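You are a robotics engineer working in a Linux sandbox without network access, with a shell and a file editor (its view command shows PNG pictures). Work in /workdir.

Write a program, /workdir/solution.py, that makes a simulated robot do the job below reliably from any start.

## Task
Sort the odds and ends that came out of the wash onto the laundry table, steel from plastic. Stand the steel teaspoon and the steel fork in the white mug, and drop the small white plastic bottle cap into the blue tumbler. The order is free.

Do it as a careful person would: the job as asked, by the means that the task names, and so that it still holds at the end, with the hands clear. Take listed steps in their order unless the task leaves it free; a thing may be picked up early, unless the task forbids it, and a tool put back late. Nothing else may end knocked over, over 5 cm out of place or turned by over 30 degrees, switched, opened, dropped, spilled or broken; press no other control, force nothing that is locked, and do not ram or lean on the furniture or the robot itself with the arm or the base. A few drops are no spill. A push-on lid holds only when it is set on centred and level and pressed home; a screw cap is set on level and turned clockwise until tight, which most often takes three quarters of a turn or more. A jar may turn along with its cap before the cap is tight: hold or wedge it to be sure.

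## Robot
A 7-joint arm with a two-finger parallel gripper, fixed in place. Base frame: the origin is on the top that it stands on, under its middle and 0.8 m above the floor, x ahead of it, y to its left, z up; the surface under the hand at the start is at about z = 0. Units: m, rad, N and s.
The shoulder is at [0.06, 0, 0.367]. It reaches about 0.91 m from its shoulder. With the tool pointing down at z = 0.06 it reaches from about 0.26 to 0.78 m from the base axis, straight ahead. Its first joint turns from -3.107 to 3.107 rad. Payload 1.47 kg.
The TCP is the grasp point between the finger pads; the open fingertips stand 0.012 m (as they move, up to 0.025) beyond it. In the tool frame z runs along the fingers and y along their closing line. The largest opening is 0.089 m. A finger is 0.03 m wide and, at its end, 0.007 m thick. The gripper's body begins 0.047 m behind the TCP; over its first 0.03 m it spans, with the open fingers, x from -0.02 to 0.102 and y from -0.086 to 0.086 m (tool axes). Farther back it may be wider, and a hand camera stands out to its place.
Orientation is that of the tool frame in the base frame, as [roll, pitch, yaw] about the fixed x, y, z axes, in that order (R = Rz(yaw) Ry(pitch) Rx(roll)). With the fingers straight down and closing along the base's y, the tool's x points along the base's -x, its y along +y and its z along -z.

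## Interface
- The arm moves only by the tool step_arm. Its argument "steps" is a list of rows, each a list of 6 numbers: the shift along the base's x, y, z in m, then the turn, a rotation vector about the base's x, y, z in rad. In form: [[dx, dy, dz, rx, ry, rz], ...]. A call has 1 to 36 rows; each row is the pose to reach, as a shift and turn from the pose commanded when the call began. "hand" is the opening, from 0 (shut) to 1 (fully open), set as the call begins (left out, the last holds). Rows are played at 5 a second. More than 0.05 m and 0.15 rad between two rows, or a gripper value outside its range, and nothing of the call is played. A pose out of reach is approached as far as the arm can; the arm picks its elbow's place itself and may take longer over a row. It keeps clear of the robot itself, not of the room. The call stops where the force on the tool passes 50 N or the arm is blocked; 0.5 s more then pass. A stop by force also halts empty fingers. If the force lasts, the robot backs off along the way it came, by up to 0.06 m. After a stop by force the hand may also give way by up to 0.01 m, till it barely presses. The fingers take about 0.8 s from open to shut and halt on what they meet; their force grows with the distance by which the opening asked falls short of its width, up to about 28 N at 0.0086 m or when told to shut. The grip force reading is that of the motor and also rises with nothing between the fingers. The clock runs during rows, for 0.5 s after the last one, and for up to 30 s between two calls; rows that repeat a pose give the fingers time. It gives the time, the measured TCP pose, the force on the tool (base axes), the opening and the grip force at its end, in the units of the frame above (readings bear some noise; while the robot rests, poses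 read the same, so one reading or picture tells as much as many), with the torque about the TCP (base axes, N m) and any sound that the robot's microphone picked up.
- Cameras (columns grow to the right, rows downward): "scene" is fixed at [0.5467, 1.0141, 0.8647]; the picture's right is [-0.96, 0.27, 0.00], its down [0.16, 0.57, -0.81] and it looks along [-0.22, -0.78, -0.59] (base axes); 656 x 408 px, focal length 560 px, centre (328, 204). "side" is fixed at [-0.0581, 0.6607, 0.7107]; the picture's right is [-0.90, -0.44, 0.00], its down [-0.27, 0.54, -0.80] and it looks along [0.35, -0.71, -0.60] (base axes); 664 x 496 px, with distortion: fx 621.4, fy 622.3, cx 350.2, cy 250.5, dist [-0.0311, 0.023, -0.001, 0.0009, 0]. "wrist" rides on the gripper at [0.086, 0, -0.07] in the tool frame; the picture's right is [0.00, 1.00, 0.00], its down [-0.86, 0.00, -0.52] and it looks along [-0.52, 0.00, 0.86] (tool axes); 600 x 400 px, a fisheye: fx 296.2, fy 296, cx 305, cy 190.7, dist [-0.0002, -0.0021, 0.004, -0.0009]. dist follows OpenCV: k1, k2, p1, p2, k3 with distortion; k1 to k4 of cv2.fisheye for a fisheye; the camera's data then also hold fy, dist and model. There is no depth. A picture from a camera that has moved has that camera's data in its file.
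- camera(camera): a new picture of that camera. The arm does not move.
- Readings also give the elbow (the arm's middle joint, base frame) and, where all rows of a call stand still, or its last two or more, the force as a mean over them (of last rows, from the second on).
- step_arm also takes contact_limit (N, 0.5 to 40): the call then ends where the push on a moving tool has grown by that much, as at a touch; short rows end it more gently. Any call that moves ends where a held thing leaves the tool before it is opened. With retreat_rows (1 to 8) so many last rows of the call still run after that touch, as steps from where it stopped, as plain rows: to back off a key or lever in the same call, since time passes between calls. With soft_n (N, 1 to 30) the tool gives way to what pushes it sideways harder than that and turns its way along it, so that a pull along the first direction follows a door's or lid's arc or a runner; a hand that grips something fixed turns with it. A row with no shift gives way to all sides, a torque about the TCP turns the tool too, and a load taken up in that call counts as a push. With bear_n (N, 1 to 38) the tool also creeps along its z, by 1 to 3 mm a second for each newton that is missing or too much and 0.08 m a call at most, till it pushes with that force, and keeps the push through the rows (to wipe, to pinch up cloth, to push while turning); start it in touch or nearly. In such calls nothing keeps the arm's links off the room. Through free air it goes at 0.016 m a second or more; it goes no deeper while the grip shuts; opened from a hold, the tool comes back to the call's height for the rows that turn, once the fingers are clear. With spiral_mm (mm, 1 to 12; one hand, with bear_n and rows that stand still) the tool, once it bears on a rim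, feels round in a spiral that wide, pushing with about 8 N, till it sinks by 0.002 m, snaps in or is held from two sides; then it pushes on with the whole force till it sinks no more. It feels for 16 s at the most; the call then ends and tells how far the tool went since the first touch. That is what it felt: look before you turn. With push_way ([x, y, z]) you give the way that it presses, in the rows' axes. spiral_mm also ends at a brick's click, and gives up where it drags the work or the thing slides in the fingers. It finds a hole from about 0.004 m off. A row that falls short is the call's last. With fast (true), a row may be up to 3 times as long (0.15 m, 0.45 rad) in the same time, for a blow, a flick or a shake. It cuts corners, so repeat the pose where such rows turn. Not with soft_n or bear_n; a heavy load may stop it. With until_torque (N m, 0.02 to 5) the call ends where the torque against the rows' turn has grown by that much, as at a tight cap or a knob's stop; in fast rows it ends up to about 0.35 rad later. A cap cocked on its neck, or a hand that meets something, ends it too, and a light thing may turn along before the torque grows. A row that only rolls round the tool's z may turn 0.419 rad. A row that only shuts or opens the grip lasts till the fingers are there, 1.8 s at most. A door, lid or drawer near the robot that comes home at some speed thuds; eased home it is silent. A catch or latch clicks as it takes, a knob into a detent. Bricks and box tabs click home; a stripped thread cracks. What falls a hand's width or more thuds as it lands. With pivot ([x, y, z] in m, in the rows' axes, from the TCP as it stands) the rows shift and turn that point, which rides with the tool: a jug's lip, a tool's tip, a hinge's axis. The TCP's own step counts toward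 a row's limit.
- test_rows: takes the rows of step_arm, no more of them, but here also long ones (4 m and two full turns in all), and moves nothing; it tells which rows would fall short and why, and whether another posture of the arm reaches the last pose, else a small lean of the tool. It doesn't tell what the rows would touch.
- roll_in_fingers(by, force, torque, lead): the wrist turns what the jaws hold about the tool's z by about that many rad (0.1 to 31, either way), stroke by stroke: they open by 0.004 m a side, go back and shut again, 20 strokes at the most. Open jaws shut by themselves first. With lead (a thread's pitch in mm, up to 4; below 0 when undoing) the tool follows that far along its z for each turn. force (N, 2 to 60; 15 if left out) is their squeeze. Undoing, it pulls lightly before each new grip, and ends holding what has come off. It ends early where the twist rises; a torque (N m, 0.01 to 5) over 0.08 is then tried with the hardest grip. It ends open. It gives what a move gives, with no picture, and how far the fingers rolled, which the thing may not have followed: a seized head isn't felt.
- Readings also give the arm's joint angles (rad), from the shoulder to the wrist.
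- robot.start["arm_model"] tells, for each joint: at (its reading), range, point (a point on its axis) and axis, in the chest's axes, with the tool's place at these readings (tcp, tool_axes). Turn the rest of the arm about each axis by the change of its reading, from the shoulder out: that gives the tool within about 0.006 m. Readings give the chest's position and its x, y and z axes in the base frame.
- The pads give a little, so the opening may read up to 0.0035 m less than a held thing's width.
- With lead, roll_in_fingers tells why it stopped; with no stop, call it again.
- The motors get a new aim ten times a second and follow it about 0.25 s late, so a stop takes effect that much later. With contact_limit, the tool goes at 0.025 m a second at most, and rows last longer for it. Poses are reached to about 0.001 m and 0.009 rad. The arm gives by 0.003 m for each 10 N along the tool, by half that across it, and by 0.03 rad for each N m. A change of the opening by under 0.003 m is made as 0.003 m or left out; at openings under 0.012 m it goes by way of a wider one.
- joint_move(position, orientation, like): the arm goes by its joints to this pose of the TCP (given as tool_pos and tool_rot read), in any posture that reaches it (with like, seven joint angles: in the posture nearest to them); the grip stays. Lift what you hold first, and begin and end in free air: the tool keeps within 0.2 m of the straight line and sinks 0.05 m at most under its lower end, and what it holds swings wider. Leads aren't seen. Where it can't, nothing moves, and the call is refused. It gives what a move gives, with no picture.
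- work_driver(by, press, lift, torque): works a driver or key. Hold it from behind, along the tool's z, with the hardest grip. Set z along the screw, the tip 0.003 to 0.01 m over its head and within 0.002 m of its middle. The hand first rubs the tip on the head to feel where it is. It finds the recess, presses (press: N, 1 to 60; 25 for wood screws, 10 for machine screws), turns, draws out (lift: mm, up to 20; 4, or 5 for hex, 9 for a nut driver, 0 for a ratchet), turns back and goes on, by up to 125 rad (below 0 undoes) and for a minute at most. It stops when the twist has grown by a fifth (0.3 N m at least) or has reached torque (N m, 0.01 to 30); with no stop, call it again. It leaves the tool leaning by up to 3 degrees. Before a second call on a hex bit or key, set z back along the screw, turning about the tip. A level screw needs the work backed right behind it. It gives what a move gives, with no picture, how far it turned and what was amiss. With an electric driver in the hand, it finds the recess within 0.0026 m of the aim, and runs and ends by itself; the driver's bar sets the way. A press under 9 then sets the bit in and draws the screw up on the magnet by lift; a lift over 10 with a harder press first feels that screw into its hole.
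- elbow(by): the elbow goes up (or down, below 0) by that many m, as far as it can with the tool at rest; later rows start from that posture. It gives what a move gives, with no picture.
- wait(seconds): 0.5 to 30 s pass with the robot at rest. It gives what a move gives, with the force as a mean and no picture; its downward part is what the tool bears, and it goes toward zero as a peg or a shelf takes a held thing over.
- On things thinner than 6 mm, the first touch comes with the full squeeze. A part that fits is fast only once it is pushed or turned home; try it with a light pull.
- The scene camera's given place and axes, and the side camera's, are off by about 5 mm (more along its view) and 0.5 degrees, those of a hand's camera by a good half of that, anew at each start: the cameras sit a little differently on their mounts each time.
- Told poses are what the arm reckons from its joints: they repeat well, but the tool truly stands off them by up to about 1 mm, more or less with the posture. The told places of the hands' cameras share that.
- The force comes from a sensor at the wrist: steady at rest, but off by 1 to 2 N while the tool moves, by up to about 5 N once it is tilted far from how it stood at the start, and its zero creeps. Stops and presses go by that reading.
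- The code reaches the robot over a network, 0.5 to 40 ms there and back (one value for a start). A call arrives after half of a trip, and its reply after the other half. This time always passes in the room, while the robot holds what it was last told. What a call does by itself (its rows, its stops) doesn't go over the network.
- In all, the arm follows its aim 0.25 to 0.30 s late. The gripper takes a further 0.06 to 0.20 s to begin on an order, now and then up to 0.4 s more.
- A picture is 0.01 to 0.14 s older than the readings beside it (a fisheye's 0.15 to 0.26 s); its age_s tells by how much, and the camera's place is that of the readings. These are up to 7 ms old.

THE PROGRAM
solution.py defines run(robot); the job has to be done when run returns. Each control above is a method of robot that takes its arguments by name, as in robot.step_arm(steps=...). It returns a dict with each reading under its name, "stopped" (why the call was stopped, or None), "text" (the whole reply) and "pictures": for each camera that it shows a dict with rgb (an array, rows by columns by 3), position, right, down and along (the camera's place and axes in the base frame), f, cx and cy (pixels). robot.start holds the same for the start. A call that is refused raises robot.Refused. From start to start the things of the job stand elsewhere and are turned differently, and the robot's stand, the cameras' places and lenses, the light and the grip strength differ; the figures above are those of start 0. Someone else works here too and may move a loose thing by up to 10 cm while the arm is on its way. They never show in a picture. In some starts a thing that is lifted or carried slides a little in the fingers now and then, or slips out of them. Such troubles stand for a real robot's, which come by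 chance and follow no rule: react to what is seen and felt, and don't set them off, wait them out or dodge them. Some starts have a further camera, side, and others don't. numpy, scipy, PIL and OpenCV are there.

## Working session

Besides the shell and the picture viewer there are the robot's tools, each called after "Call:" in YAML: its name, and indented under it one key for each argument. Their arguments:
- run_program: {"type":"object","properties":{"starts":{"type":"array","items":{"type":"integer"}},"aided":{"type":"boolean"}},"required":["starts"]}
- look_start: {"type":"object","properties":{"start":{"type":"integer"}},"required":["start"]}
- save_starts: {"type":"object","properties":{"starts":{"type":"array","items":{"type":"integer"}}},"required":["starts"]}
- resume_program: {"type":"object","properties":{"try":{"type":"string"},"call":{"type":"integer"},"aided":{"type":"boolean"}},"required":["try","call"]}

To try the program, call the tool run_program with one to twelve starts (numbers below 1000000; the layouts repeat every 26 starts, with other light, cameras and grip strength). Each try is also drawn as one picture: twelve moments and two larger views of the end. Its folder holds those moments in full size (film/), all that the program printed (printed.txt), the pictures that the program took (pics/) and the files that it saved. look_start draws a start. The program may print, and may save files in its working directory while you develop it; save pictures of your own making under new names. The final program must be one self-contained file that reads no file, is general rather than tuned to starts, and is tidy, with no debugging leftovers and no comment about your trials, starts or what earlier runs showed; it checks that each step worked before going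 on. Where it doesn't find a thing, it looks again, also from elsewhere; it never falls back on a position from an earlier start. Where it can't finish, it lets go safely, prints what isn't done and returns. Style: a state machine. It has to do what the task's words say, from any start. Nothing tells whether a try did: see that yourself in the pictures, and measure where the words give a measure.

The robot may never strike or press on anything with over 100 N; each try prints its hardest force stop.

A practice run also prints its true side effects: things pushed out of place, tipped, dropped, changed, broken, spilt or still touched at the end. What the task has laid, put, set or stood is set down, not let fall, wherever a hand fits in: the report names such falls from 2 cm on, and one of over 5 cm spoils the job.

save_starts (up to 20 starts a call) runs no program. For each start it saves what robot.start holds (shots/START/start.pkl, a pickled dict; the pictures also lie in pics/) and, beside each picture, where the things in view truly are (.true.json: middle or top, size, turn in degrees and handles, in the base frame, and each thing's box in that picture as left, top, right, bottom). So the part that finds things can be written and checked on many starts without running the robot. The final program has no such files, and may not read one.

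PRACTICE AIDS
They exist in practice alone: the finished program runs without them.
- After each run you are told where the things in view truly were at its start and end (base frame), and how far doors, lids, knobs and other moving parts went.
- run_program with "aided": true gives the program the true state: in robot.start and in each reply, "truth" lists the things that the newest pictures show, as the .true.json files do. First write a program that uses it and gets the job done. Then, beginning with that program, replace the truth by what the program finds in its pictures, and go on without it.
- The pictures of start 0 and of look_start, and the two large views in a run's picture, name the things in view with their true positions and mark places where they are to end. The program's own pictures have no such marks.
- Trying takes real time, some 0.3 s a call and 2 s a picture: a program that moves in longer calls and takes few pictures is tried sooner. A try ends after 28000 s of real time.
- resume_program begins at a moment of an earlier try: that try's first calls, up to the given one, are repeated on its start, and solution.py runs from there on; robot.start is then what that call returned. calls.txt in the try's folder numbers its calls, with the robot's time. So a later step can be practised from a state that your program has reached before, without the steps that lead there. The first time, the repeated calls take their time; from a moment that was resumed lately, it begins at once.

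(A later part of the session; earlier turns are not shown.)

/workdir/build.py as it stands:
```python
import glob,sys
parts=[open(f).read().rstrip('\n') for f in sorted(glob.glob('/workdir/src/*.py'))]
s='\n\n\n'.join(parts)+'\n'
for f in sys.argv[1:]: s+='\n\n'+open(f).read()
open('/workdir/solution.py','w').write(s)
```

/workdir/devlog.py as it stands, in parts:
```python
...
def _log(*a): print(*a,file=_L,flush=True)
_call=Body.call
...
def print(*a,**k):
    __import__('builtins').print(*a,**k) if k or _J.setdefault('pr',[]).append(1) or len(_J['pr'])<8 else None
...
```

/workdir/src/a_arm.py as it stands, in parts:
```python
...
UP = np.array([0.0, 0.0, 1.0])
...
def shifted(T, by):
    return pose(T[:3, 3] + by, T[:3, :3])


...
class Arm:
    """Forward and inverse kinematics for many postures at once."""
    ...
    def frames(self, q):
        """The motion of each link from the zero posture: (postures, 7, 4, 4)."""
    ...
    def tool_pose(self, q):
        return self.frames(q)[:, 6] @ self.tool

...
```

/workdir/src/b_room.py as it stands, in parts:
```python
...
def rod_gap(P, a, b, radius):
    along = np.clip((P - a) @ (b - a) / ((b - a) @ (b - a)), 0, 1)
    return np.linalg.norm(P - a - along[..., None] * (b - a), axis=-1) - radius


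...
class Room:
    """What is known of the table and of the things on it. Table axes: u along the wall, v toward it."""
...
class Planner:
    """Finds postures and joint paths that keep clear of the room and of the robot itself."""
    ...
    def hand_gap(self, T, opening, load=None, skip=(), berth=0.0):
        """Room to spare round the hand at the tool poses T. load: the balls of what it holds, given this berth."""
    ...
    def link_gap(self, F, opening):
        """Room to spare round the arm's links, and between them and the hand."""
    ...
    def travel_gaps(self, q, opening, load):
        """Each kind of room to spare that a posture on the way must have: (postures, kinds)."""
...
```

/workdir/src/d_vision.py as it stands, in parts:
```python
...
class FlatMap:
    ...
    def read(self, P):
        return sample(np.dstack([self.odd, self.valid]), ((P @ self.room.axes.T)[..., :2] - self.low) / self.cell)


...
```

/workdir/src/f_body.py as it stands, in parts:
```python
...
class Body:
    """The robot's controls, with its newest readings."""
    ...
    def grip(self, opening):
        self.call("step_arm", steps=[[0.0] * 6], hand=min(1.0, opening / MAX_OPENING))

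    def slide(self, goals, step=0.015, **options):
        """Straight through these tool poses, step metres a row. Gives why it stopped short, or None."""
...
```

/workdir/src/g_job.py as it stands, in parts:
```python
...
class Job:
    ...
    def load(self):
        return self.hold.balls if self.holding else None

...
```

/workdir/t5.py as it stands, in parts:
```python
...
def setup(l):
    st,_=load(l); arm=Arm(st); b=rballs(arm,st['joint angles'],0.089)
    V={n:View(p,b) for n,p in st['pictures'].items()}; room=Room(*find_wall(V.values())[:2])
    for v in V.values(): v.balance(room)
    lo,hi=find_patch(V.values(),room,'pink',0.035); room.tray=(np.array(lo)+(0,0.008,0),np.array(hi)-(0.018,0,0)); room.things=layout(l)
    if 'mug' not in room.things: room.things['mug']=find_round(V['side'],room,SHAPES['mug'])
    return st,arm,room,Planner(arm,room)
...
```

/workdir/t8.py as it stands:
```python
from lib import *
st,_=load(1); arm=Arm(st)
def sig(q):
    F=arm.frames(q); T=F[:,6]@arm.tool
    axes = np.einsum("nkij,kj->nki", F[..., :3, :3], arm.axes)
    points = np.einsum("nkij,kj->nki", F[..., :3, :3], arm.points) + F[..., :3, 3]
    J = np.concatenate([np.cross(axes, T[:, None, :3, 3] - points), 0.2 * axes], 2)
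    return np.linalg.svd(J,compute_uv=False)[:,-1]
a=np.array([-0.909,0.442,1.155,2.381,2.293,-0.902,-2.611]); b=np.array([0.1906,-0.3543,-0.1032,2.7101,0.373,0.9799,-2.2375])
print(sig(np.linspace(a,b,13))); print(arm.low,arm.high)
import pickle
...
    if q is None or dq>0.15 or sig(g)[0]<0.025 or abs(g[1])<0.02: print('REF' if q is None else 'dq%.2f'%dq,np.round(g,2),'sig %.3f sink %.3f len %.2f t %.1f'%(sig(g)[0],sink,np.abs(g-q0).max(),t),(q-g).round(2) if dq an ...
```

Call:
run_program:
  starts: [1]
  aided: true

```text
start 1: the program ran to its end; ended at 514 s after 263 calls; force stops 0; side effects: none; picture: runs/011_start1/film.png
truly, at the start (base frame, m): teaspoon middle [0.388, -0.06, 0.002], turned 69.0 degrees; mug top [0.54, -0.022, 0.004], turned 68.0 degrees; fork middle [0.2, 0.122, 0.002], turned 127.0 degrees; bottle cap middle [0.21, -0.025, 0.008], turned -139.0 degrees; plastic tumbler middle [0.305, 0.137, 0.053], turned -89.0 degrees; pillowcase middle [0.524, 0.399, 0.009], its own corners [[0.508, 0.184, 0.009], [0.722, 0.393, 0.015], [0.545, 0.593, 0.009], [0.331, 0.385, 0.011]], 100% lying open
truly, at the end (base frame, m): teaspoon middle [0.388, -0.06, 0.002], turned 69.0 degrees; mug top [0.54, -0.022, 0.004], turned 68.0 degrees; fork middle [0.2, 0.122, 0.002], turned 127.0 degrees; bottle cap middle [0.21, -0.025, 0.008], turned -139.0 degrees; plastic tumbler middle [0.305, 0.137, 0.053], turned -89.0 degrees; pillowcase middle [0.524, 0.399, 0.009], its own corners [[0.508, 0.184, 0.009], [0.722, 0.393, 0.015], [0.545, 0.593, 0.009], [0.331, 0.385, 0.011]], 100% lying open
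truly, parts that move: peg jaw turns from 0 (shut) to 18 (open) degrees: -0 at the start, -0 to -0 on the way, -0 at the end; peg jaw turns from 0 (shut) to 18 (open) degrees: -0 at the start, -0 to -0 on the way, -0 at the end; peg jaw turns from 0 (shut) to 18 (open) degrees: -0 at the start, -0 to -0 on the way, -0 at the end; peg jaw turns from 0 (shut) to 18 (open) degrees: -0 at the start, -0 to -0 on the way, -0 at the end; peg jaw turns from 0 (shut) to 18 (open) degrees: -0 at the start, -0 to -0 on the way, -0 at the end; peg jaw turns from 0 (shut) to 18 (open) degrees: -0 at the start, -0 to -0 on the way, -0 at the end; peg jaw turns from 0 (shut) to 18 (open) degrees: -0 at the start, -0 to -0 on the way, -0 at the end; peg jaw turns from 0 (shut) to 18 (open) degrees: -0 at the start, -0 to -0 on the way, -0 at the end
```

```bash
cd /workdir; cat >> t8.py <<'E'
import pickle
out=pickle.load(open('runs/011_start1/jm.pkl','rb')); print(len(out),sum(o[2] is None for o in out))
for q0,g,q,r,t in out:
    P=arm.tool_pose(np.linspace(q0,g,30))[:,:3,3]; sink=min(P[0,2],P[-1,2])-P[:,2].min()
    dq=None if q is None else np.abs(q-g).max()
    if q is None or dq>0.15 or sig(g)[0]<0.025 or abs(g[1])<0.02: print('REF' if q is None else 'dq%.2f'%dq,np.round(g,2),'sig %.3f sink %.3f len %.2f t %.1f'%(sig(g)[0],sink,np.abs(g-q0).max(),t),(q-g).round(2) if dq and dq>0.4 else '')
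E
python t8.py | tail -n +3
```

```text
260 0
dq0.11 [ 0.73 -0.12 -0.51  2.53 -0.41  0.1  -0.18] sig 0.025 sink 0.000 len 0.60 t 1.4 
dq0.03 [ 0.16 -0.13  0.47  2.94 -0.43  0.09 -0.24] sig 0.018 sink 0.000 len 0.54 t 1.5 
dq0.19 [ 0.78 -0.1  -0.44  2.37 -0.2  -0.41 -0.07] sig 0.020 sink 0.000 len 0.90 t 2.5 
dq0.25 [ 0.81  0.06 -0.43  2.16 -0.51  0.25 -1.38] sig 0.036 sink 0.000 len 1.39 t 3.0 
dq0.21 [ 0.24 -0.02  0.15  2.33  1.03  0.74 -0.18] sig 0.076 sink 0.000 len 1.40 t 2.3 
dq0.19 [ 0.19  0.01  0.15  2.34 -0.25  0.7   0.02] sig 0.081 sink 0.000 len 1.28 t 2.2 
dq0.17 [ 0.08 -0.01  0.29  2.52  0.02  1.09  0.07] sig 0.104 sink 0.000 len 0.73 t 1.6 
dq0.03 [ 0.14 -0.12  0.63  2.71  1.31  0.13  0.12] sig 0.025 sink 0.000 len 1.42 t 2.3 
dq0.02 [ 0.38  0.11  0.69  2.37  0.73  0.1  -1.01] sig 0.024 sink 0.000 len 0.99 t 1.8 
dq0.06 [-0.12  0.11  0.88  2.9  -0.96 -0.28 -2.54] sig 0.014 sink 0.002 len 1.57 t 2.6 
dq0.04 [-0.07  0.06  0.63  2.61 -1.33  0.02 -1.85] sig 0.014 sink 0.000 len 0.65 t 1.6 
dq0.04 [-0.2   0.1   0.76  2.49 -1.02  0.05 -1.38] sig 0.016 sink 0.000 len 0.51 t 1.3 
dq0.10 [-0.16 -0.02  0.42  2.37 -0.69  0.2  -0.45] sig 0.030 sink 0.000 len 0.96 t 1.9 
dq0.09 [ 0.68  0.02 -0.26  2.54 -0.42  0.21  1.35] sig 0.032 sink 0.000 len 0.81 t 1.7 
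dq0.06 [ 0.35 -0.01 -0.15  2.29 -0.47 -1.19 -0.11] sig 0.075 sink 0.000 len 1.42 t 2.3 
dq0.18 [-0.22 -0.02  0.23  2.4   0.38  1.02  1.06] sig 0.101 sink 0.000 len 1.08 t 1.9 
dq0.19 [-0.02  0.04  0.44  2.28 -0.23  0.56  0.45] sig 0.064 sink 0.000 len 0.62 t 1.4 
dq0.13 [ 0.45  0.    0.68  2.18 -0.13  0.37 -0.59] sig 0.044 sink 0.000 len 0.66 t 1.5 
dq0.18 [ 0.72 -0.   -0.18  2.63 -1.44 -0.17 -2.1 ] sig 0.000 sink 0.000 len 1.47 t 3.2 
dq0.09 [ 0.46  0.02  0.11  2.64 -0.84 -0.15 -1.66] sig 0.001 sink 0.000 len 0.57 t 1.4 
dq0.03 [ 0.24  0.03 -0.06  2.55 -1.08 -0.22 -0.42] sig 0.004 sink 0.000 len 1.17 t 2.9 
dq0.15 [-0.3  -0.01  0.69  2.57 -1.03  0.56  0.68] sig 0.058 sink 0.000 len 0.65 t 2.2 
dq0.14 [ 0.61 -0.08  0.32  2.62  0.55  0.1  -1.1 ] sig 0.023 sink 0.000 len 1.06 t 2.7 
dq0.02 [ 0.26  0.3   0.31  2.35  0.87 -0.1  -0.08] sig 0.016 sink 0.000 len 0.76 t 1.7 
dq0.11 [0.18 0.02 0.25 2.62 0.59 0.34 0.57] sig 0.044 sink 0.000 len 0.51 t 1.3 
dq0.02 [ 0.27  0.32  0.24  1.76  0.86 -0.16 -1.02] sig 0.015 sink 0.016 len 1.53 t 2.5 
dq0.16 [-0.01  0.03  0.81  2.27  0.25 -0.08  1.05] sig 0.008 sink 0.000 len 1.36 t 2.2 
dq0.18 [-0.29 -0.01  1.05  2.41  0.46  0.29 -0.58] sig 0.032 sink 0.000 len 0.84 t 1.7 
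dq0.10 [ 0.58  0.15  0.22  2.35  0.9  -0.07  0.83] sig 0.011 sink 0.000 len 1.41 t 2.3 
dq0.16 [ 0.58  0.12 -0.04  2.31  0.19 -0.17 -0.07] sig 0.010 sink 0.000 len 0.94 t 1.8 
dq0.03 [ 0.24  0.14  0.71  2.35  0.64 -0.08 -0.24] sig 0.014 sink 0.000 len 0.67 t 1.5 
dq0.23 [ 0.68  0.05 -0.46  2.44  1.88  0.78  0.75] sig 0.075 sink 0.001 len 1.45 t 2.4 
dq0.14 [-0.01  0.05  0.86  2.51 -0.16 -0.35 -0.07] sig 0.017 sink 0.000 len 1.00 t 1.9 
dq0.03 [ 0.08  0.11  0.37  2.45 -1.12 -0.28  0.99] sig 0.009 sink 0.000 len 0.86 t 1.7 
dq0.04 [0.16 0.18 0.07 2.5  0.18 0.01 0.66] sig 0.020 sink 0.000 len 1.32 t 2.2 
dq0.07 [ 0.28  0.07  0.18  2.43 -0.54 -0.01  0.76] sig 0.013 sink 0.000 len 0.68 t 1.7 
dq0.11 [ 0.11  0.16  0.11  2.43 -1.15 -0.21  0.77] sig 0.006 sink 0.000 len 0.62 t 1.4 
dq0.05 [ 0.21  0.22  0.07  2.35 -1.56 -0.03  0.19] sig 0.013 sink 0.000 len 0.52 t 1.3 
dq0.03 [ 0.38  0.25  1.26  2.35 -1.35  0.07  0.91] sig 0.022 sink 0.000 len 1.28 t 2.9 
dq0.15 [-0.21  0.    1.    2.43 -0.79  0.68  0.98] sig 0.052 sink 0.000 len 0.63 t 1.4 
dq0.15 [ 0.39 -0.07  0.17  2.3  -0.56  0.41  0.2 ] sig 0.050 sink 0.000 len 0.79 t 2.4 
dq0.18 [ 0.35  0.03  0.39  2.37 -1.19  0.41  0.4 ] sig 0.048 sink 0.000 len 0.96 t 1.8 
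dq0.01 [ 0.02  0.01  0.44  2.66 -0.57  0.17  0.03] sig 0.025 sink 0.002 len 1.01 t 2.0 
dq0.19 [-0.18  0.    0.59  2.36 -0.51  1.14  0.33] sig 0.085 sink 0.000 len 0.71 t 2.3 
dq0.09 [ 0.03 -0.01  0.33  2.21  0.5   1.07  0.22] sig 0.095 sink 0.000 len 0.97 t 2.0 
dq0.04 [-0.37 -0.03  0.23  2.84 -0.07 -0.03 -1.4 ] sig 0.007 sink 0.000 len 0.79 t 2.4 
dq0.02 [-0.17 -0.06  0.16  2.76 -0.08  0.03 -0.72] sig 0.015 sink 0.000 len 0.65 t 2.3 
dq0.03 [ 0.4  -0.14  0.02  2.71 -0.25 -0.   -1.22] sig 0.017 sink 0.000 len 1.00 t 2.6 
dq0.04 [ 0.35 -0.12  0.12  2.62 -0.02  0.05 -0.69] sig 0.021 sink 0.000 len 0.51 t 1.3 
dq0.24 [ 0.43  0.15  0.61  2.39 -0.3  -0.22 -1.62] sig 0.015 sink 0.000 len 0.96 t 1.8 
dq0.01 [ 0.59  0.25  0.91  2.55 -1.35  0.06 -1.25] sig 0.019 sink 0.000 len 0.99 t 1.8 
dq0.03 [-0.13  0.07  0.93  2.3  -1.63  0.04 -0.87] sig 0.019 sink 0.000 len 0.72 t 1.5 
dq0.34 [ 0.23 -0.01  0.43  2.56 -0.53  0.59  0.61] sig 0.066 sink 0.000 len 0.89 t 1.7 
dq0.15 [ 0.26 -0.    0.57  2.53 -0.89  0.71  1.3 ] sig 0.072 sink 0.000 len 0.92 t 1.8 
dq0.17 [ 0.05 -0.04  0.32  2.03 -1.35  0.71 -1.07] sig 0.072 sink 0.000 len 0.65 t 1.4 
dq0.09 [ 0.07  0.    0.41  2.21 -0.17  0.57 -0.11] sig 0.065 sink 0.000 len 0.61 t 1.4 
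dq0.11 [-0.27  0.    0.45  2.38  0.21  0.58 -0.05] sig 0.065 sink 0.000 len 0.48 t 1.2 
dq0.08 [ 0.47  0.09 -0.04  2.08 -0.92  0.11  0.92] sig 0.025 sink 0.000 len 1.14 t 2.2 
dq0.01 [ 0.66  0.01  0.38  2.23  0.41  0.88 -0.83] sig 0.085 sink 0.000 len 0.85 t 2.4 
dq0.17 [-0.   -0.04  0.06  2.43  1.75  1.09  0.3 ] sig 0.097 sink 0.000 len 1.33 t 2.4 
dq0.31 [-0.06  0.04  0.57  2.36  0.61  0.44 -0.4 ] sig 0.051 sink 0.000 len 1.54 t 2.4 
dq0.13 [ 0.28 -0.01  0.15  2.32  0.32  0.25  1.22] sig 0.036 sink 0.000 len 0.85 t 1.7 
dq0.10 [-0.03  0.    0.33  2.46 -0.11  0.22  1.75] sig 0.032 sink 0.000 len 0.54 t 1.5 
dq0.28 [ 0.3  -0.01  0.05  2.51  0.69  0.82 -0.08] sig 0.090 sink 0.000 len 0.85 t 1.8 
dq0.13 [ 0.17 -0.02  0.02  2.5   0.49  0.39 -0.66] sig 0.049 sink 0.000 len 0.79 t 2.4 
dq0.01 [ 0.27 -0.02  0.39  2.5   0.28  0.44  0.13] sig 0.054 sink 0.000 len 0.80 t 1.8 
dq0.16 [ 0.02  0.06  0.42  2.55 -0.38  0.53  0.12] sig 0.062 sink 0.000 len 0.65 t 1.4 
dq0.06 [ 0.36  0.01  0.33  2.31 -1.02 -0.12 -1.32] sig 0.005 sink 0.000 len 1.27 t 2.1 
dq0.07 [ 0.08  0.11  0.48  2.26  0.03 -0.11 -1.29] sig 0.011 sink 0.000 len 1.04 t 1.9 
dq0.06 [-0.22  0.02  0.21  2.4  -1.36 -0.04 -1.19] sig 0.011 sink 0.000 len 1.31 t 2.4 
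dq0.07 [-0.17  0.02  0.26  2.42 -1.17 -0.04 -0.66] sig 0.011 sink 0.000 len 0.55 t 1.3 
dq0.02 [ 0.28 -0.14  0.05  2.5  -1.74  0.06  0.2 ] sig 0.020 sink 0.000 len 0.89 t 1.7 
dq0.01 [-0.04 -0.17  0.23  2.43 -1.2  -0.06  0.53] sig 0.011 sink 0.000 len 0.51 t 1.3 
dq0.04 [ 0.53 -0.21 -0.27  2.12 -1.71 -0.39  0.17] sig 0.016 sink 0.000 len 0.58 t 1.4 
dq0.01 [ 0.06 -0.14  0.25  2.16 -1.65 -0.38  0.94] sig 0.014 sink 0.000 len 0.77 t 1.6 
dq0.04 [ 0.16 -0.05  0.11  2.38 -1.42 -0.05  0.12] sig 0.011 sink 0.000 len 0.70 t 2.3 
dq0.15 [ 0.2  -0.04  0.06  2.28 -0.32  0.03 -0.88] sig 0.017 sink 0.000 len 1.07 t 1.9 
dq0.02 [ 0.25  0.3   0.27  2.34 -0.77 -0.1  -0.93] sig 0.018 sink 0.000 len 0.52 t 2.1 
dq0.04 [ 0.71 -0.22 -0.2   2.41  1.06  0.09  1.3 ] sig 0.024 sink 0.000 len 0.68 t 1.4 
dq0.50 [ 0.1   0.02  0.69  2.11 -0.24  0.9   0.54] sig 0.073 sink 0.009 len 1.25 t 2.1 [ 0.5  -0.01 -0.5   0.    0.01 -0.   -0.01]
dq0.02 [ 0.59 -0.    0.14  2.12 -0.2   0.63  0.03] sig 0.072 sink 0.000 len 0.50 t 1.3 
```

```bash
cd /workdir
cat > probe.py <<'E'
def run(robot):
    b=Body(robot); a=b.q
    def go(g):
        T=b.arm.tool_pose(g)[0]
        try: _call(b,"joint_move",position=T[:3,3].tolist(),like=g.tolist(),orientation=Rotation.from_matrix(T[:3,:3]).as_euler("xyz").tolist()); return 'ok dq=%.2f'%np.abs(b.q-g).max()
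        except Setback as e: return 'REF'
    G=np.array([0.1906,-0.3543,-0.1032,2.7101,0.373,0.9799,-2.2375]); M=(a+G)/2
    for tag in ('held',):
        for s in (0.3,0.4,0.45,0.5,0.55,0.6,0.7,0.85,1.0):
            g=a+s*(G-a); r=go(g); _log(tag,s,g,r,go(a) if r!='REF' else '')
        for j in range(7):
            for d in (-0.15,0.15):
                g=M.copy(); g[j]+=d; r=go(g); _log(tag,'joint',j,d,r,go(a) if r!='REF' else '')
E
python build.py devlog.py probe.py
```

```text
(no output)
```

Call:
resume_program:
  try: "009_start1"
  call: 18

```text
start 1: the program ran to its end; ended at 40 s after 24 calls; force stops 0; side effects: red bottle cap is still touched; picture: runs/012_start1/film.png
truly, at the start (base frame, m): teaspoon middle [0.388, -0.06, 0.002], turned 69.0 degrees; mug top [0.54, -0.022, 0.004], turned 68.0 degrees; fork middle [0.2, 0.122, 0.002], turned 127.0 degrees; bottle cap middle [0.21, -0.025, 0.008], turned -139.0 degrees; plastic tumbler middle [0.305, 0.137, 0.053], turned -89.0 degrees; pillowcase middle [0.524, 0.399, 0.009], its own corners [[0.508, 0.184, 0.009], [0.722, 0.393, 0.015], [0.545, 0.593, 0.009], [0.331, 0.385, 0.011]], 100% lying open
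truly, at the end (base frame, m): teaspoon middle [0.388, -0.06, 0.002], turned 69.0 degrees; mug top [0.54, -0.022, 0.004], turned 68.0 degrees; fork middle [0.2, 0.122, 0.002], turned 127.0 degrees; bottle cap middle [0.353, -0.06, 0.15], turned -129.0 degrees; plastic tumbler middle [0.305, 0.137, 0.053], turned -89.0 degrees; enamel mug middle [0.545, -0.008, 0.043], turned 68.0 degrees; peg jaw middle [0.171, -0.236, 0.009], turned to -0.0 degrees (shut 0.0, open 18.0); clothes peg middle [0.165, -0.23, 0.009], turned 48.0 degrees; peg jaw middle [0.187, -0.253, 0.009], turned to -0.0 degrees (shut 0.0, open 18.0); peg jaw middle [0.15, -0.214, 0.009], turned to -0.0 degrees (shut 0.0, open 18.0); clothes peg middle [0.194, -0.259, 0.009], turned -131.0 degrees; clothes peg middle [0.143, -0.208, 0.009], turned 48.0 degrees; clothes peg middle [0.208, -0.274, 0.009], turned 49.0 degrees; clothes peg middle [0.128, -0.193, 0.009], turned -132.0 degrees; peg jaw middle [0.215, -0.28, 0.009], turned to -0.0 degrees (shut 0.0, open 18.0); peg jaw middle [0.121, -0.187, 0.009], turned to -0.0 degrees (shut 0.0, open 18.0)
truly, parts that move: peg jaw turns from 0 (shut) to 18 (open) degrees: -0 at the start, -0 to -0 on the way, -0 at the end; peg jaw turns from 0 (shut) to 18 (open) degrees: -0 at the start, -0 to -0 on the way, -0 at the end; peg jaw turns from 0 (shut) to 18 (open) degrees: -0 at the start, -0 to -0 on the way, -0 at the end; peg jaw turns from 0 (shut) to 18 (open) degrees: -0 at the start, -0 to -0 on the way, -0 at the end; peg jaw turns from 0 (shut) to 18 (open) degrees: -0 at the start, -0 to -0 on the way, -0 at the end; peg jaw turns from 0 (shut) to 18 (open) degrees: -0 at the start, -0 to -0 on the way, -0 at the end; peg jaw turns from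 0 (shut) to 18 (open) degrees: -0 at the start, -0 to -0 on the way, -0 at the end
```

```bash
cd /workdir; cat $(ls -d runs/* | tail -1)/log.txt
```

```text
held 0.3 [-0.5791  0.2031  0.7775  2.4797  1.717  -0.3374 -2.499 ] ok dq=0.02 ok dq=0.01
held 0.4 [-0.4692  0.1235  0.6517  2.5126  1.525  -0.1492 -2.4616] REF 
held 0.45 [-0.4142  0.0837  0.5888  2.5291  1.429  -0.0551 -2.4429] REF 
held 0.5 [-0.3592  0.0439  0.5259  2.5455  1.333   0.0389 -2.4242] REF 
held 0.55 [-0.3042  0.004   0.463   2.562   1.237   0.133  -2.4056] REF 
held 0.6 [-0.2492 -0.0358  0.4001  2.5785  1.141   0.2271 -2.3869] REF 
held 0.7 [-0.1393 -0.1154  0.2743  2.6114  0.949   0.4153 -2.3495] REF 
held 0.85 [ 0.0257 -0.2349  0.0855  2.6607  0.661   0.6976 -2.2935] REF 
held 1.0 [ 0.1906 -0.3543 -0.1032  2.7101  0.373   0.9799 -2.2375] REF 
held joint 0 -0.15 REF 
held joint 0 0.15 REF 
held joint 1 -0.15 REF 
held joint 1 0.15 REF 
held joint 2 -0.15 REF 
held joint 2 0.15 REF 
held joint 3 -0.15 REF 
held joint 3 0.15 REF 
held joint 4 -0.15 REF 
held joint 4 0.15 REF 
held joint 5 -0.15 REF 
held joint 5 0.15 REF 
held joint 6 -0.15 REF 
held joint 6 0.15 REF 
```

```bash
cd /workdir; cat > t8.py <<'E'
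from lib import *
from t5 import setup
st,arm,room,pl=setup(1); print(np.degrees(room.angle),room.wall)
a=np.array([-0.909,0.442,1.155,2.381,2.293,-0.902,-2.611]); G=np.array([0.1906,-0.3543,-0.1032,2.7101,0.373,0.9799,-2.2375])
b=np.array([-0.628,0.237,0.829,2.463,1.826,-0.422,-2.529]); G2=np.array([-0.1252,-0.1618,0.318,2.5023,0.3273,1.1118,-2.6296])
def show(tag,p,g):
    q=np.linspace(p,g,9); T=arm.tool_pose(q); F=arm.frames(q)
    print(tag,'\n tilt',np.degrees(np.arccos(-T[:,2,2])).round(0),'\n z',T[:,2,3],'\n hand',pl.hand_gap(T,0.034),'\n link',pl.link_gap(F,0.034))
show('ok',a,a+0.3*(G-a)); show('REF',a,a+0.4*(G-a)); show('REF',a,G); show('REF',b,(b+G2)/2); show('ok',b,b+0.25*(G2-b))
E
OMP_NUM_THREADS=1 python t8.py
```

```text
-45.5 0.4440000000000002
ok 
 tilt [14. 15. 17. 19. 21. 23. 25. 27. 28.] 
 z [0.174 0.169 0.166 0.165 0.165 0.167 0.17  0.174 0.178] 
 hand [0.089 0.08  0.072 0.059 0.048 0.039 0.032 0.026 0.023] 
 link [0.053 0.052 0.052 0.052 0.052 0.052 0.052 0.051 0.049]
REF 
 tilt [14. 16. 18. 21. 23. 26. 28. 30. 31.] 
 z [0.174 0.168 0.165 0.165 0.168 0.172 0.178 0.185 0.191] 
 hand [0.089 0.077 0.063 0.048 0.036 0.028 0.023 0.022 0.025] 
 link [0.053 0.052 0.052 0.052 0.052 0.051 0.049 0.046 0.044]
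REF 
 tilt [14. 19. 26. 30. 32. 30. 26. 23. 22.] 
 z [0.174 0.165 0.172 0.188 0.204 0.215 0.221 0.224 0.226] 
 hand [0.089 0.056 0.028 0.023 0.034 0.054 0.08  0.101 0.093] 
 link [0.053 0.052 0.051 0.045 0.048 0.05  0.05  0.041 0.046]
REF 
 tilt [26. 28. 30. 32. 33. 33. 33. 33. 32.] 
 z [0.172 0.178 0.185 0.191 0.197 0.203 0.208 0.212 0.215] 
 hand [0.028 0.024 0.024 0.028 0.031 0.037 0.044 0.051 0.059] 
 link [0.052 0.048 0.045 0.043 0.044 0.047 0.051 0.052 0.052]
ok 
 tilt [26. 27. 28. 29. 30. 31. 32. 32. 33.] 
 z [0.172 0.175 0.178 0.181 0.185 0.188 0.191 0.194 0.197] 
 hand [0.028 0.025 0.024 0.023 0.024 0.026 0.028 0.03  0.031] 
 link [0.052 0.051 0.048 0.046 0.045 0.044 0.043 0.043 0.044]
```

```bash
cd /workdir; cat > probe.py <<'E'
def run(robot):
    b=Body(robot); a=b.q; room=Room(np.radians(-45),0.446); pl=Planner(b.arm,room)
    def go(g):
        T=b.arm.tool_pose(g)[0]; t=b.reading['time']; gap=pl.hand_gap(b.arm.tool_pose(np.linspace(b.q,g,40)),0.034).min()
        try: _call(b,"joint_move",position=T[:3,3].tolist(),like=g.tolist(),orientation=Rotation.from_matrix(T[:3,:3]).as_euler("xyz").tolist()); return 'ok dq=%.2f t=%.1f gap=%.3f'%(np.abs(b.q-g).max(),b.reading['time']-t,gap)
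        except Setback as e: return 'REF gap=%.3f'%gap
    G=np.array([0.1906,-0.3543,-0.1032,2.7101,0.373,0.9799,-2.2375]); e=np.eye(7)[0]
    for d in (0.05,0.1,0.2,0.3,0.6):
        _log('base',d,go(a+d*e))
        for s in (0.4,0.7):
            r=go(a+d*e+s*(G-a)); _log('  ',s,r,go(a+d*e) if r[0]!='R' else '')
    go(a); b.slide([shifted(b.tool,-0.135*UP)]); b.grip(0.054); b.slide([shifted(b.tool,0.135*UP)]); b.grip(0.034); _log(go(a))
    for s in (0.4,0.7):
        r=go(a+s*(G-a)); _log('empty',s,r,go(a) if r[0]!='R' else '')
E
python build.py devlog.py probe.py
```

```text
(no output)
```

Call:
resume_program:
  try: "009_start1"
  call: 18

```text
start 1: the program ran to its end; ended at 59 s after 25 calls; force stops 0; side effects: none; picture: runs/013_start1/film.png
truly, at the start (base frame, m): teaspoon middle [0.388, -0.06, 0.002], turned 69.0 degrees; mug top [0.54, -0.022, 0.004], turned 68.0 degrees; fork middle [0.2, 0.122, 0.002], turned 127.0 degrees; bottle cap middle [0.21, -0.025, 0.008], turned -139.0 degrees; plastic tumbler middle [0.305, 0.137, 0.053], turned -89.0 degrees; pillowcase middle [0.524, 0.399, 0.009], its own corners [[0.508, 0.184, 0.009], [0.722, 0.393, 0.015], [0.545, 0.593, 0.009], [0.331, 0.385, 0.011]], 100% lying open
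truly, at the end (base frame, m): teaspoon middle [0.388, -0.06, 0.002], turned 69.0 degrees; mug top [0.54, -0.022, 0.004], turned 68.0 degrees; fork middle [0.2, 0.122, 0.002], turned 127.0 degrees; bottle cap middle [0.357, -0.061, 0.008], turned -132.0 degrees; plastic tumbler middle [0.305, 0.137, 0.053], turned -89.0 degrees; enamel mug middle [0.545, -0.008, 0.043], turned 68.0 degrees; peg jaw middle [0.171, -0.236, 0.009], turned to -0.0 degrees (shut 0.0, open 18.0); clothes peg middle [0.165, -0.23, 0.009], turned 48.0 degrees; peg jaw middle [0.187, -0.253, 0.009], turned to -0.0 degrees (shut 0.0, open 18.0); peg jaw middle [0.15, -0.214, 0.009], turned to -0.0 degrees (shut 0.0, open 18.0); clothes peg middle [0.194, -0.259, 0.009], turned -131.0 degrees; clothes peg middle [0.143, -0.208, 0.009], turned 48.0 degrees; clothes peg middle [0.208, -0.274, 0.009], turned 49.0 degrees; clothes peg middle [0.128, -0.193, 0.009], turned -132.0 degrees; peg jaw middle [0.215, -0.28, 0.009], turned to -0.0 degrees (shut 0.0, open 18.0); peg jaw middle [0.121, -0.187, 0.009], turned to -0.0 degrees (shut 0.0, open 18.0)
truly, parts that move: peg jaw turns from 0 (shut) to 18 (open) degrees: -0 at the start, -0 to -0 on the way, -0 at the end; peg jaw turns from 0 (shut) to 18 (open) degrees: -0 at the start, -0 to -0 on the way, -0 at the end; peg jaw turns from 0 (shut) to 18 (open) degrees: -0 at the start, -0 to -0 on the way, -0 at the end; peg jaw turns from 0 (shut) to 18 (open) degrees: -0 at the start, -0 to -0 on the way, -0 at the end; peg jaw turns from 0 (shut) to 18 (open) degrees: -0 at the start, -0 to -0 on the way, -0 at the end; peg jaw turns from 0 (shut) to 18 (open) degrees: -0 at the start, -0 to -0 on the way, -0 at the end; peg jaw turns from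 0 (shut) to 18 (open) degrees: -0 at the start, -0 to -0 on the way, -0 at the end
```

```bash
cd /workdir; grep -v step_arm $(ls -d runs/* | tail -1)/log.txt
```

```text
base 0.05 ok dq=0.01 t=0.8 gap=0.089
   0.4 REF gap=0.036 
   0.7 REF gap=0.036 
base 0.1 ok dq=0.02 t=0.7 gap=0.098
   0.4 REF gap=0.050 
   0.7 REF gap=0.051 
base 0.2 ok dq=0.02 t=0.9 gap=0.107
   0.4 REF gap=0.082 
   0.7 REF gap=0.082 
base 0.3 ok dq=0.02 t=0.8 gap=0.130
   0.4 REF gap=0.112 
   0.7 REF gap=0.113 
base 0.6 ok dq=0.02 t=1.1 gap=0.154
   0.4 REF gap=0.163 
   0.7 REF gap=0.162 
ok dq=0.01 t=0.8 gap=0.089
empty 0.4 ok dq=0.02 t=1.6 gap=0.022 ok dq=0.02 t=1.6 gap=0.021
empty 0.7 ok dq=0.03 t=2.2 gap=0.022 ok dq=0.01 t=2.2 gap=0.021
```

```bash
cd /workdir; cat > t8.py <<'E'
from lib import *
st,_=load(1); arm=Arm(st)
a=np.array([-0.909,0.442,1.155,2.381,2.293,-0.902,-2.611]); G=np.array([0.1906,-0.3543,-0.1032,2.7101,0.373,0.9799,-2.2375])
b=np.array([-0.628,0.237,0.829,2.463,1.826,-0.422,-2.529]); G2=np.array([-0.1252,-0.1618,0.318,2.5023,0.3273,1.1118,-2.6296])
def show(tag,p,g):
    q=np.linspace(p,g,9); T=arm.tool_pose(q); up=T[:,2,:3]
    print(tag,'tip',np.arccos(np.clip(up@up[0],-1,1)).round(2),'rot',np.linalg.norm(Rotation.from_matrix(T[-1,:3,:3]@T[0,:3,:3].T).as_rotvec()).round(2))
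show('ok ',a,a+0.3*(G-a)); show('REF',a,a+0.4*(G-a)); show('REF',a,G); show('REF',b,(b+G2)/2); show('ok ',b,b+0.25*(G2-b))
M=(a+G)/2
for j in (4,5):
  for d in (-.15,.15): show('REF',a,M+d*np.eye(7)[j])
E
OMP_NUM_THREADS=1 python t8.py
```

```text
ok  tip [0.   0.07 0.13 0.19 0.25 0.3  0.34 0.38 0.41] rot 0.68
REF tip [0.   0.09 0.18 0.25 0.31 0.37 0.41 0.45 0.47] rot 0.89
REF tip [0.   0.21 0.37 0.46 0.5  0.49 0.48 0.49 0.55] rot 1.84
REF tip [0.   0.05 0.09 0.12 0.14 0.15 0.16 0.15 0.14] rot 1.08
ok  tip [0.   0.03 0.05 0.07 0.09 0.11 0.12 0.13 0.14] rot 0.55
REF tip [0.   0.12 0.23 0.31 0.38 0.43 0.45 0.46 0.45] rot 1.2
REF tip [0.   0.11 0.2  0.28 0.36 0.42 0.47 0.51 0.54] rot 0.98
REF tip [0.   0.11 0.2  0.28 0.35 0.4  0.44 0.46 0.47] rot 1.03
REF tip [0.   0.12 0.23 0.32 0.4  0.46 0.5  0.54 0.56] rot 1.15
```

```bash
cd /workdir; cat > probe.py <<'E'
def run(robot):
    b=Body(robot); room=Room(np.radians(-45),0.446); pl=Planner(b.arm,room); rng=np.random.default_rng(1); out=[]
    centre=np.array([0,0.1,0,2.4,0,0.5,0]); spread=np.array([0.6,0.3,0.7,0.3,1.4,0.7,1.5])
    while len(out)<260:
        g=np.clip(centre+spread*rng.normal(size=7),b.arm.low,b.arm.high); d=g-b.q; g=b.q+d*min(1,rng.uniform(0.3,1.8)/np.abs(d).max())
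        gaps=pl.travel_gaps(np.linspace(b.q,g,30),0.034,None)
        if gaps[3:].min()<0.0 or gaps[8:,:2].min()<0.02: continue
        T=b.arm.tool_pose(g)[0]; q0=b.q; t0=b.reading['time']
        try:
            r=_call(b,"joint_move",position=T[:3,3].tolist(),like=g.tolist(),orientation=Rotation.from_matrix(T[:3,:3]).as_euler("xyz").tolist()); out.append((q0,g,b.q,b.width,b.reading['time']-t0))
            if r: _log(r); break
        except Setback as e: out.append((q0,g,None,b.width,0))
    _p.dump(out,open('jm.pkl','wb'))
E
python build.py devlog.py probe.py
```

```text
(no output)
```

Call:
resume_program:
  try: "009_start1"
  call: 18

```text
start 1: the program ran to its end; ended at 527 s after 260 calls; force stops 0; side effects: red bottle cap is still touched; picture: runs/014_start1/film.png
truly, at the start (base frame, m): teaspoon middle [0.388, -0.06, 0.002], turned 69.0 degrees; mug top [0.54, -0.022, 0.004], turned 68.0 degrees; fork middle [0.2, 0.122, 0.002], turned 127.0 degrees; bottle cap middle [0.21, -0.025, 0.008], turned -139.0 degrees; plastic tumbler middle [0.305, 0.137, 0.053], turned -89.0 degrees; pillowcase middle [0.524, 0.399, 0.009], its own corners [[0.508, 0.184, 0.009], [0.722, 0.393, 0.015], [0.545, 0.593, 0.009], [0.331, 0.385, 0.011]], 100% lying open
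truly, at the end (base frame, m): teaspoon middle [0.388, -0.06, 0.002], turned 69.0 degrees; mug top [0.54, -0.022, 0.004], turned 68.0 degrees; fork middle [0.2, 0.122, 0.002], turned 127.0 degrees; bottle cap middle [0.488, 0.175, 0.173], turned -173.0 degrees; plastic tumbler middle [0.305, 0.137, 0.053], turned -89.0 degrees; enamel mug middle [0.545, -0.008, 0.043], turned 68.0 degrees; pillowcase middle [0.524, 0.399, 0.009], its own corners [[0.508, 0.184, 0.009], [0.722, 0.393, 0.015], [0.545, 0.593, 0.009], [0.331, 0.385, 0.011]], 100% lying open
truly, parts that move: peg jaw turns from 0 (shut) to 18 (open) degrees: -0 at the start, -0 to -0 on the way, -0 at the end; peg jaw turns from 0 (shut) to 18 (open) degrees: -0 at the start, -0 to -0 on the way, -0 at the end; peg jaw turns from 0 (shut) to 18 (open) degrees: -0 at the start, -0 to -0 on the way, -0 at the end; peg jaw turns from 0 (shut) to 18 (open) degrees: -0 at the start, -0 to -0 on the way, -0 at the end; peg jaw turns from 0 (shut) to 18 (open) degrees: -0 at the start, -0 to -0 on the way, -0 at the end; peg jaw turns from 0 (shut) to 18 (open) degrees: -0 at the start, -0 to -0 on the way, -0 at the end; peg jaw turns from 0 (shut) to 18 (open) degrees: -0 at the start, -0 to -0 on the way, -0 at the end
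```

```bash
cd /workdir; cat > t8.py <<'E'
from lib import *
import pickle,glob
st,_=load(1); arm=Arm(st)
out=pickle.load(open(sorted(glob.glob('runs/*/jm.pkl'))[-1],'rb')); print(len(out),sum(o[2] is None for o in out),out[-1][3], 'maxdq',max(np.abs(o[2]-o[1]).max() for o in out if o[2] is not None))
def feats(p,g):
    q=np.linspace(p,g,21); T=arm.tool_pose(q); up=T[:,2,:3]; P=T[:,:3,3]; R=Rotation.from_matrix(T[:,:3,:3])
    w=(R[-1]*R[0].inv()).as_rotvec(); S=Rotation.from_rotvec(np.linspace(0,1,21)[:,None]*w)*R[0]
    tip=np.arccos(np.clip(up@up[0],-1,1)); tip1=np.arccos(np.clip(up@up[-1],-1,1)); tilt=np.arccos(-T[:,2,2])
    return dict(len=np.abs(g-p).max(),rot=np.linalg.norm(w),tipmax=tip.max(),tipend=tip[-1],over=tip.max()-tip[-1],ell=(tip+tip1).max()-tip[-1],slerp=(R*S.inv()).magnitude().max(),
      dev=rod_gap(P,P[0],P[-1],0).max(),sink=min(P[0,2],P[-1,2])-P[:,2].min(),tilt=tilt.max(),dtilt=tilt.max()-tilt[0],otilt=tilt.max()-max(tilt[0],tilt[-1]),dist=np.linalg.norm(P[-1]-P[0]),
      zturn=np.arccos(np.clip(T[:,:3,2]@T[0,:3,2],-1,1)).max())
F=[feats(o[0],o[1]) for o in out]; y=np.array([o[2] is None for o in out])
for k in F[0]:
    x=np.array([f[k] for f in F]); e,th=min((((x>t)!=y).sum(),t) for t in x)
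    print(k,'err',e,'th %.3f'%th,'ok',np.percentile(x[~y],(50,90,100)),'ref',np.percentile(x[y],(0,10,50)))
E
OMP_NUM_THREADS=1 python t8.py
```

```text
260 18 0.034 maxdq 0.30395263418351715
len err 18 th 1.757 ok [0.814 1.485 1.757] ref [0.567 0.718 1.268]
rot err 18 th 3.035 ok [0.849 1.872 3.035] ref [0.379 0.819 1.286]
tipmax err 17 th 1.869 ok [0.54  1.071 2.203] ref [0.13  0.206 0.588]
tipend err 17 th 1.869 ok [0.54  1.071 2.203] ref [0.105 0.191 0.556]
over err 16 th 0.037 ok [0.    0.    0.166] ref [0. 0. 0.]
ell err 18 th 0.244 ok [0.007 0.102 0.55 ] ref [0.007 0.024 0.075]
slerp err 18 th 3.021 ok [0.043 0.173 3.021] ref [0.014 0.034 0.136]
dev err 17 th 0.156 ok [0.014 0.066 0.156] ref [0.007 0.009 0.042]
sink err 18 th 0.047 ok [0.    0.005 0.047] ref [0. 0. 0.]
tilt err 17 th 1.860 ok [0.725 1.233 1.86 ] ref [0.51  0.541 0.681]
dtilt err 18 th 1.247 ok [0.    0.529 1.429] ref [0.  0.  0.2]
otilt err 14 th 0.038 ok [0.    0.    0.038] ref [0. 0. 0.]
dist err 18 th 0.743 ok [0.181 0.452 0.743] ref [0.028 0.072 0.206]
zturn err 17 th 1.805 ok [0.446 1.081 1.84 ] ref [0.156 0.25  0.416]
```

```bash
cd /workdir
cat >> t8.py <<'E'
print('----')
for ang in (-24,0,24):
    ax=np.array([np.sin(np.radians(ang)),0,-np.cos(np.radians(ang))])
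    def f(o):
        T=arm.tool_pose(np.linspace(o[0],o[1],21)); t=np.arccos(np.clip((T[:,:3,:3]@ax)[:,2],-1,1)); return t.max()-max(t[0],t[-1])
    x=np.array([f(o) for o in out]); print(ang,min((((x>t)!=y).sum(),t) for t in x))
for o,f in zip(out,F):
    if o[2] is None: print(o[0].round(2),o[1].round(2),' '.join('%s %.2f'%(k,f[k]) for k in('rot','tipmax','ell','slerp','dev','tilt','otilt')))
E
OMP_NUM_THREADS=1 python t8.py | sed -n '/----/,$p'
```

```text
----
-24 (np.int64(16), np.float64(0.05852598546686805))
0 (np.int64(14), np.float64(0.037803415873916446))
24 (np.int64(15), np.float64(0.05979080253731173))
[-0.91  0.44  1.16  2.38  2.29 -0.9  -2.61] [-0.34  0.39  0.69  2.19  1.77 -0.03 -1.7 ] rot 0.89 tipmax 0.88 ell 0.05 slerp 0.16 dev 0.04 tilt 0.66 otilt 0.00
[-0.78  0.42  1.09  2.39  2.03 -0.77 -2.16] [-0.34 -0.25  0.45  2.8   0.69  0.61 -1.4 ] rot 0.88 tipmax 0.43 ell 0.29 slerp 0.34 dev 0.09 tilt 0.51 otilt 0.18
[-0.73  0.44  1.13  2.33  1.75 -0.6  -1.76] [ 0.18  0.13  0.47  2.44  0.44 -0.14 -1.31] rot 1.35 tipmax 0.41 ell 0.09 slerp 0.09 dev 0.06 tilt 0.74 otilt 0.03
[-0.73  0.44  1.13  2.33  1.75 -0.6  -1.76] [-0.36  0.29  0.82  2.32  1.13 -0.17 -1.54] rot 0.68 tipmax 0.22 ell 0.01 slerp 0.05 dev 0.02 tilt 0.68 otilt 0.00
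[-0.73  0.44  1.13  2.33  1.75 -0.6  -1.76] [-0.32 -0.03  1.59  2.27  0.53  0.15 -1.01] rot 1.69 tipmax 0.43 ell 0.37 slerp 0.26 dev 0.16 tilt 0.89 otilt 0.15
[-0.73  0.44  1.13  2.33  1.75 -0.6  -1.76] [-0.1   0.03  0.66  2.76  0.2  -0.11 -0.68] rot 0.92 tipmax 0.18 ell 0.26 slerp 0.17 dev 0.06 tilt 0.64 otilt 0.17
[-0.73  0.44  1.13  2.33  1.75 -0.6  -1.76] [-0.53  0.28  0.98  2.46  1.19 -0.13 -1.84] rot 0.88 tipmax 0.13 ell 0.03 slerp 0.04 dev 0.02 tilt 0.58 otilt 0.01
[-0.02  0.07 -0.01  2.53 -1.21  0.43  0.5 ] [ 0.08  0.26  0.35  2.42 -1.19  0.09  1.81] rot 1.09 tipmax 0.85 ell 0.08 slerp 0.12 dev 0.03 tilt 0.55 otilt 0.00
[-0.02  0.07 -0.01  2.53 -1.21  0.43  0.5 ] [ 0.35 -0.01 -0.15  2.29 -0.47 -1.19 -0.11] rot 1.91 tipmax 1.62 ell 0.17 slerp 0.24 dev 0.12 tilt 1.96 otilt 0.00
[ 0.23 -0.05  0.62  2.36  0.6   0.82 -1.18] [ 0.72 -0.06  0.71  2.79 -0.6  -0.32 -0.61] rot 1.19 tipmax 0.78 ell 0.07 slerp 0.32 dev 0.04 tilt 0.68 otilt 0.00
[ 0.18 -0.16  0.22  2.23  0.    0.68 -2.09] [ 0.79  0.02 -0.23  2.69 -1.63 -0.28 -2.09] rot 1.81 tipmax 0.53 ell 0.25 slerp 0.30 dev 0.06 tilt 0.63 otilt 0.14
[ 0.65  0.48 -0.39  2.25 -0.05 -0.34  0.47] [ 0.55  0.16 -0.52  2.65 -0.72 -0.09 -0.43] rot 1.32 tipmax 0.81 ell 0.04 slerp 0.06 dev 0.01 tilt 0.80 otilt 0.00
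[ 0.09  0.62  0.33  1.96  1.12  1.35 -0.68] [ 0.28  0.28  0.25  1.74  0.83 -0.35 -1.06] rot 2.21 tipmax 2.01 ell 0.09 slerp 0.08 dev 0.13 tilt 1.36 otilt 0.00
[ 0.3  -0.2   0.05  2.36  0.88  0.02 -0.16] [ 0.52 -0.09 -0.31  2.29 -0.02 -0.14 -0.96] rot 1.60 tipmax 1.37 ell 0.04 slerp 0.02 dev 0.01 tilt 1.08 otilt 0.00
[ 0.31  0.03  0.15  2.53  1.55 -0.05  0.2 ] [ 0.27  0.1   0.01  2.48  0.91  0.23 -0.56] rot 1.25 tipmax 0.47 ell 0.03 slerp 0.01 dev 0.01 tilt 0.58 otilt 0.00
[ 0.3   0.08  0.11  2.54  1.2  -0.02  0.19] [ 0.07 -0.11  0.54  2.5  -0.15  0.51  0.15] rot 1.60 tipmax 0.65 ell 0.04 slerp 0.15 dev 0.03 tilt 0.52 otilt 0.00
[ 0.3   0.08  0.11  2.54  1.2  -0.02  0.19] [ 1.08  0.03 -0.79  2.47  2.79  0.9   1.44] rot 2.91 tipmax 2.03 ell 0.26 slerp 0.25 dev 0.07 tilt 1.52 otilt 0.00
[ 0.08  0.06  0.73  2.52 -0.2   0.04 -0.02] [ 0.08  0.12  0.41  2.46 -0.98 -0.32  0.77] rot 0.38 tipmax 0.32 ell 0.02 slerp 0.06 dev 0.01 tilt 0.80 otilt 0.00
```

```bash
cd /workdir; python - <<'E'
s=open('t8.py').read(); s=s[:s.index("for k in F[0]")]
s+='''
import pickle
d=pickle.load(open('runs/009_start1/look_013.pkl','rb')); ax=d['tool'][2,:3]; print('axis',ax)
rows=[]
for o,r in zip(out,y):
    T=arm.tool_pose(np.linspace(o[0],o[1],21)); t=np.arccos(np.clip((T[:,:3,:3]@ax)[:,2],-1,1)); rows.append((t[0],t.max(),t[-1],r))
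rows=np.array(rows); print(rows[y][:,:3].round(2).tolist())
ok=rows[~y]; ok=ok[np.argsort(ok[:,0])]; print(ok[:45,:3].round(2).tolist())
'''
open('t8.py','w').write(s)
E
OMP_NUM_THREADS=1 python t8.py
```

```text
260 18 0.034 maxdq 0.30395263418351715
axis [-0.409  0.003 -0.913]
[[0.35, 1.05, 1.05], [0.63, 0.9, 0.68], [0.88, 1.1, 1.03], [0.88, 1.1, 1.1], [0.88, 1.31, 1.13], [0.88, 1.05, 0.86], [0.88, 0.98, 0.97], [0.72, 0.86, 0.81], [0.72, 2.32, 2.32], [0.79, 0.95, 0.95], [0.37, 0.37, 0.08], [1.21, 1.21, 0.69], [1.24, 1.77, 1.77], [1.31, 1.43, 1.34], [0.66, 0.82, 0.81], [0.72, 0.76, 0.66], [0.72, 1.37, 1.37], [0.95, 1.22, 1.22]]
[[0.1, 0.61, 0.61], [0.11, 0.66, 0.66], [0.11, 0.15, 0.15], [0.16, 0.82, 0.82], [0.18, 0.6, 0.6], [0.2, 0.6, 0.6], [0.2, 0.3, 0.3], [0.22, 0.46, 0.46], [0.22, 0.52, 0.52], [0.23, 0.38, 0.38], [0.25, 0.31, 0.31], [0.25, 0.25, 0.1], [0.27, 0.88, 0.88], [0.27, 0.27, 0.23], [0.28, 0.72, 0.72], [0.3, 0.55, 0.55], [0.31, 0.86, 0.86], [0.31, 0.51, 0.43], [0.34, 0.34, 0.22], [0.34, 0.44, 0.42], [0.35, 1.25, 1.25], [0.35, 0.88, 0.88], [0.35, 0.63, 0.63], [0.36, 0.42, 0.42], [0.36, 0.39, 0.39], [0.37, 0.62, 0.62], [0.37, 0.78, 0.78], [0.37, 0.46, 0.46], [0.37, 0.63, 0.63], [0.37, 0.64, 0.64], [0.38, 0.46, 0.44], [0.38, 0.8, 0.8], [0.39, 0.51, 0.51], [0.39, 0.46, 0.41], [0.4, 0.41, 0.41], [0.4, 0.63, 0.63], [0.41, 0.5, 0.5], [0.41, 0.86, 0.86], [0.41, 0.51, 0.51], [0.41, 0.61, 0.61], [0.42, 0.64, 0.64], [0.42, 0.78, 0.78], [0.42, 0.58, 0.58], [0.43, 0.44, 0.44], [0.43, 0.43, 0.4]]
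```

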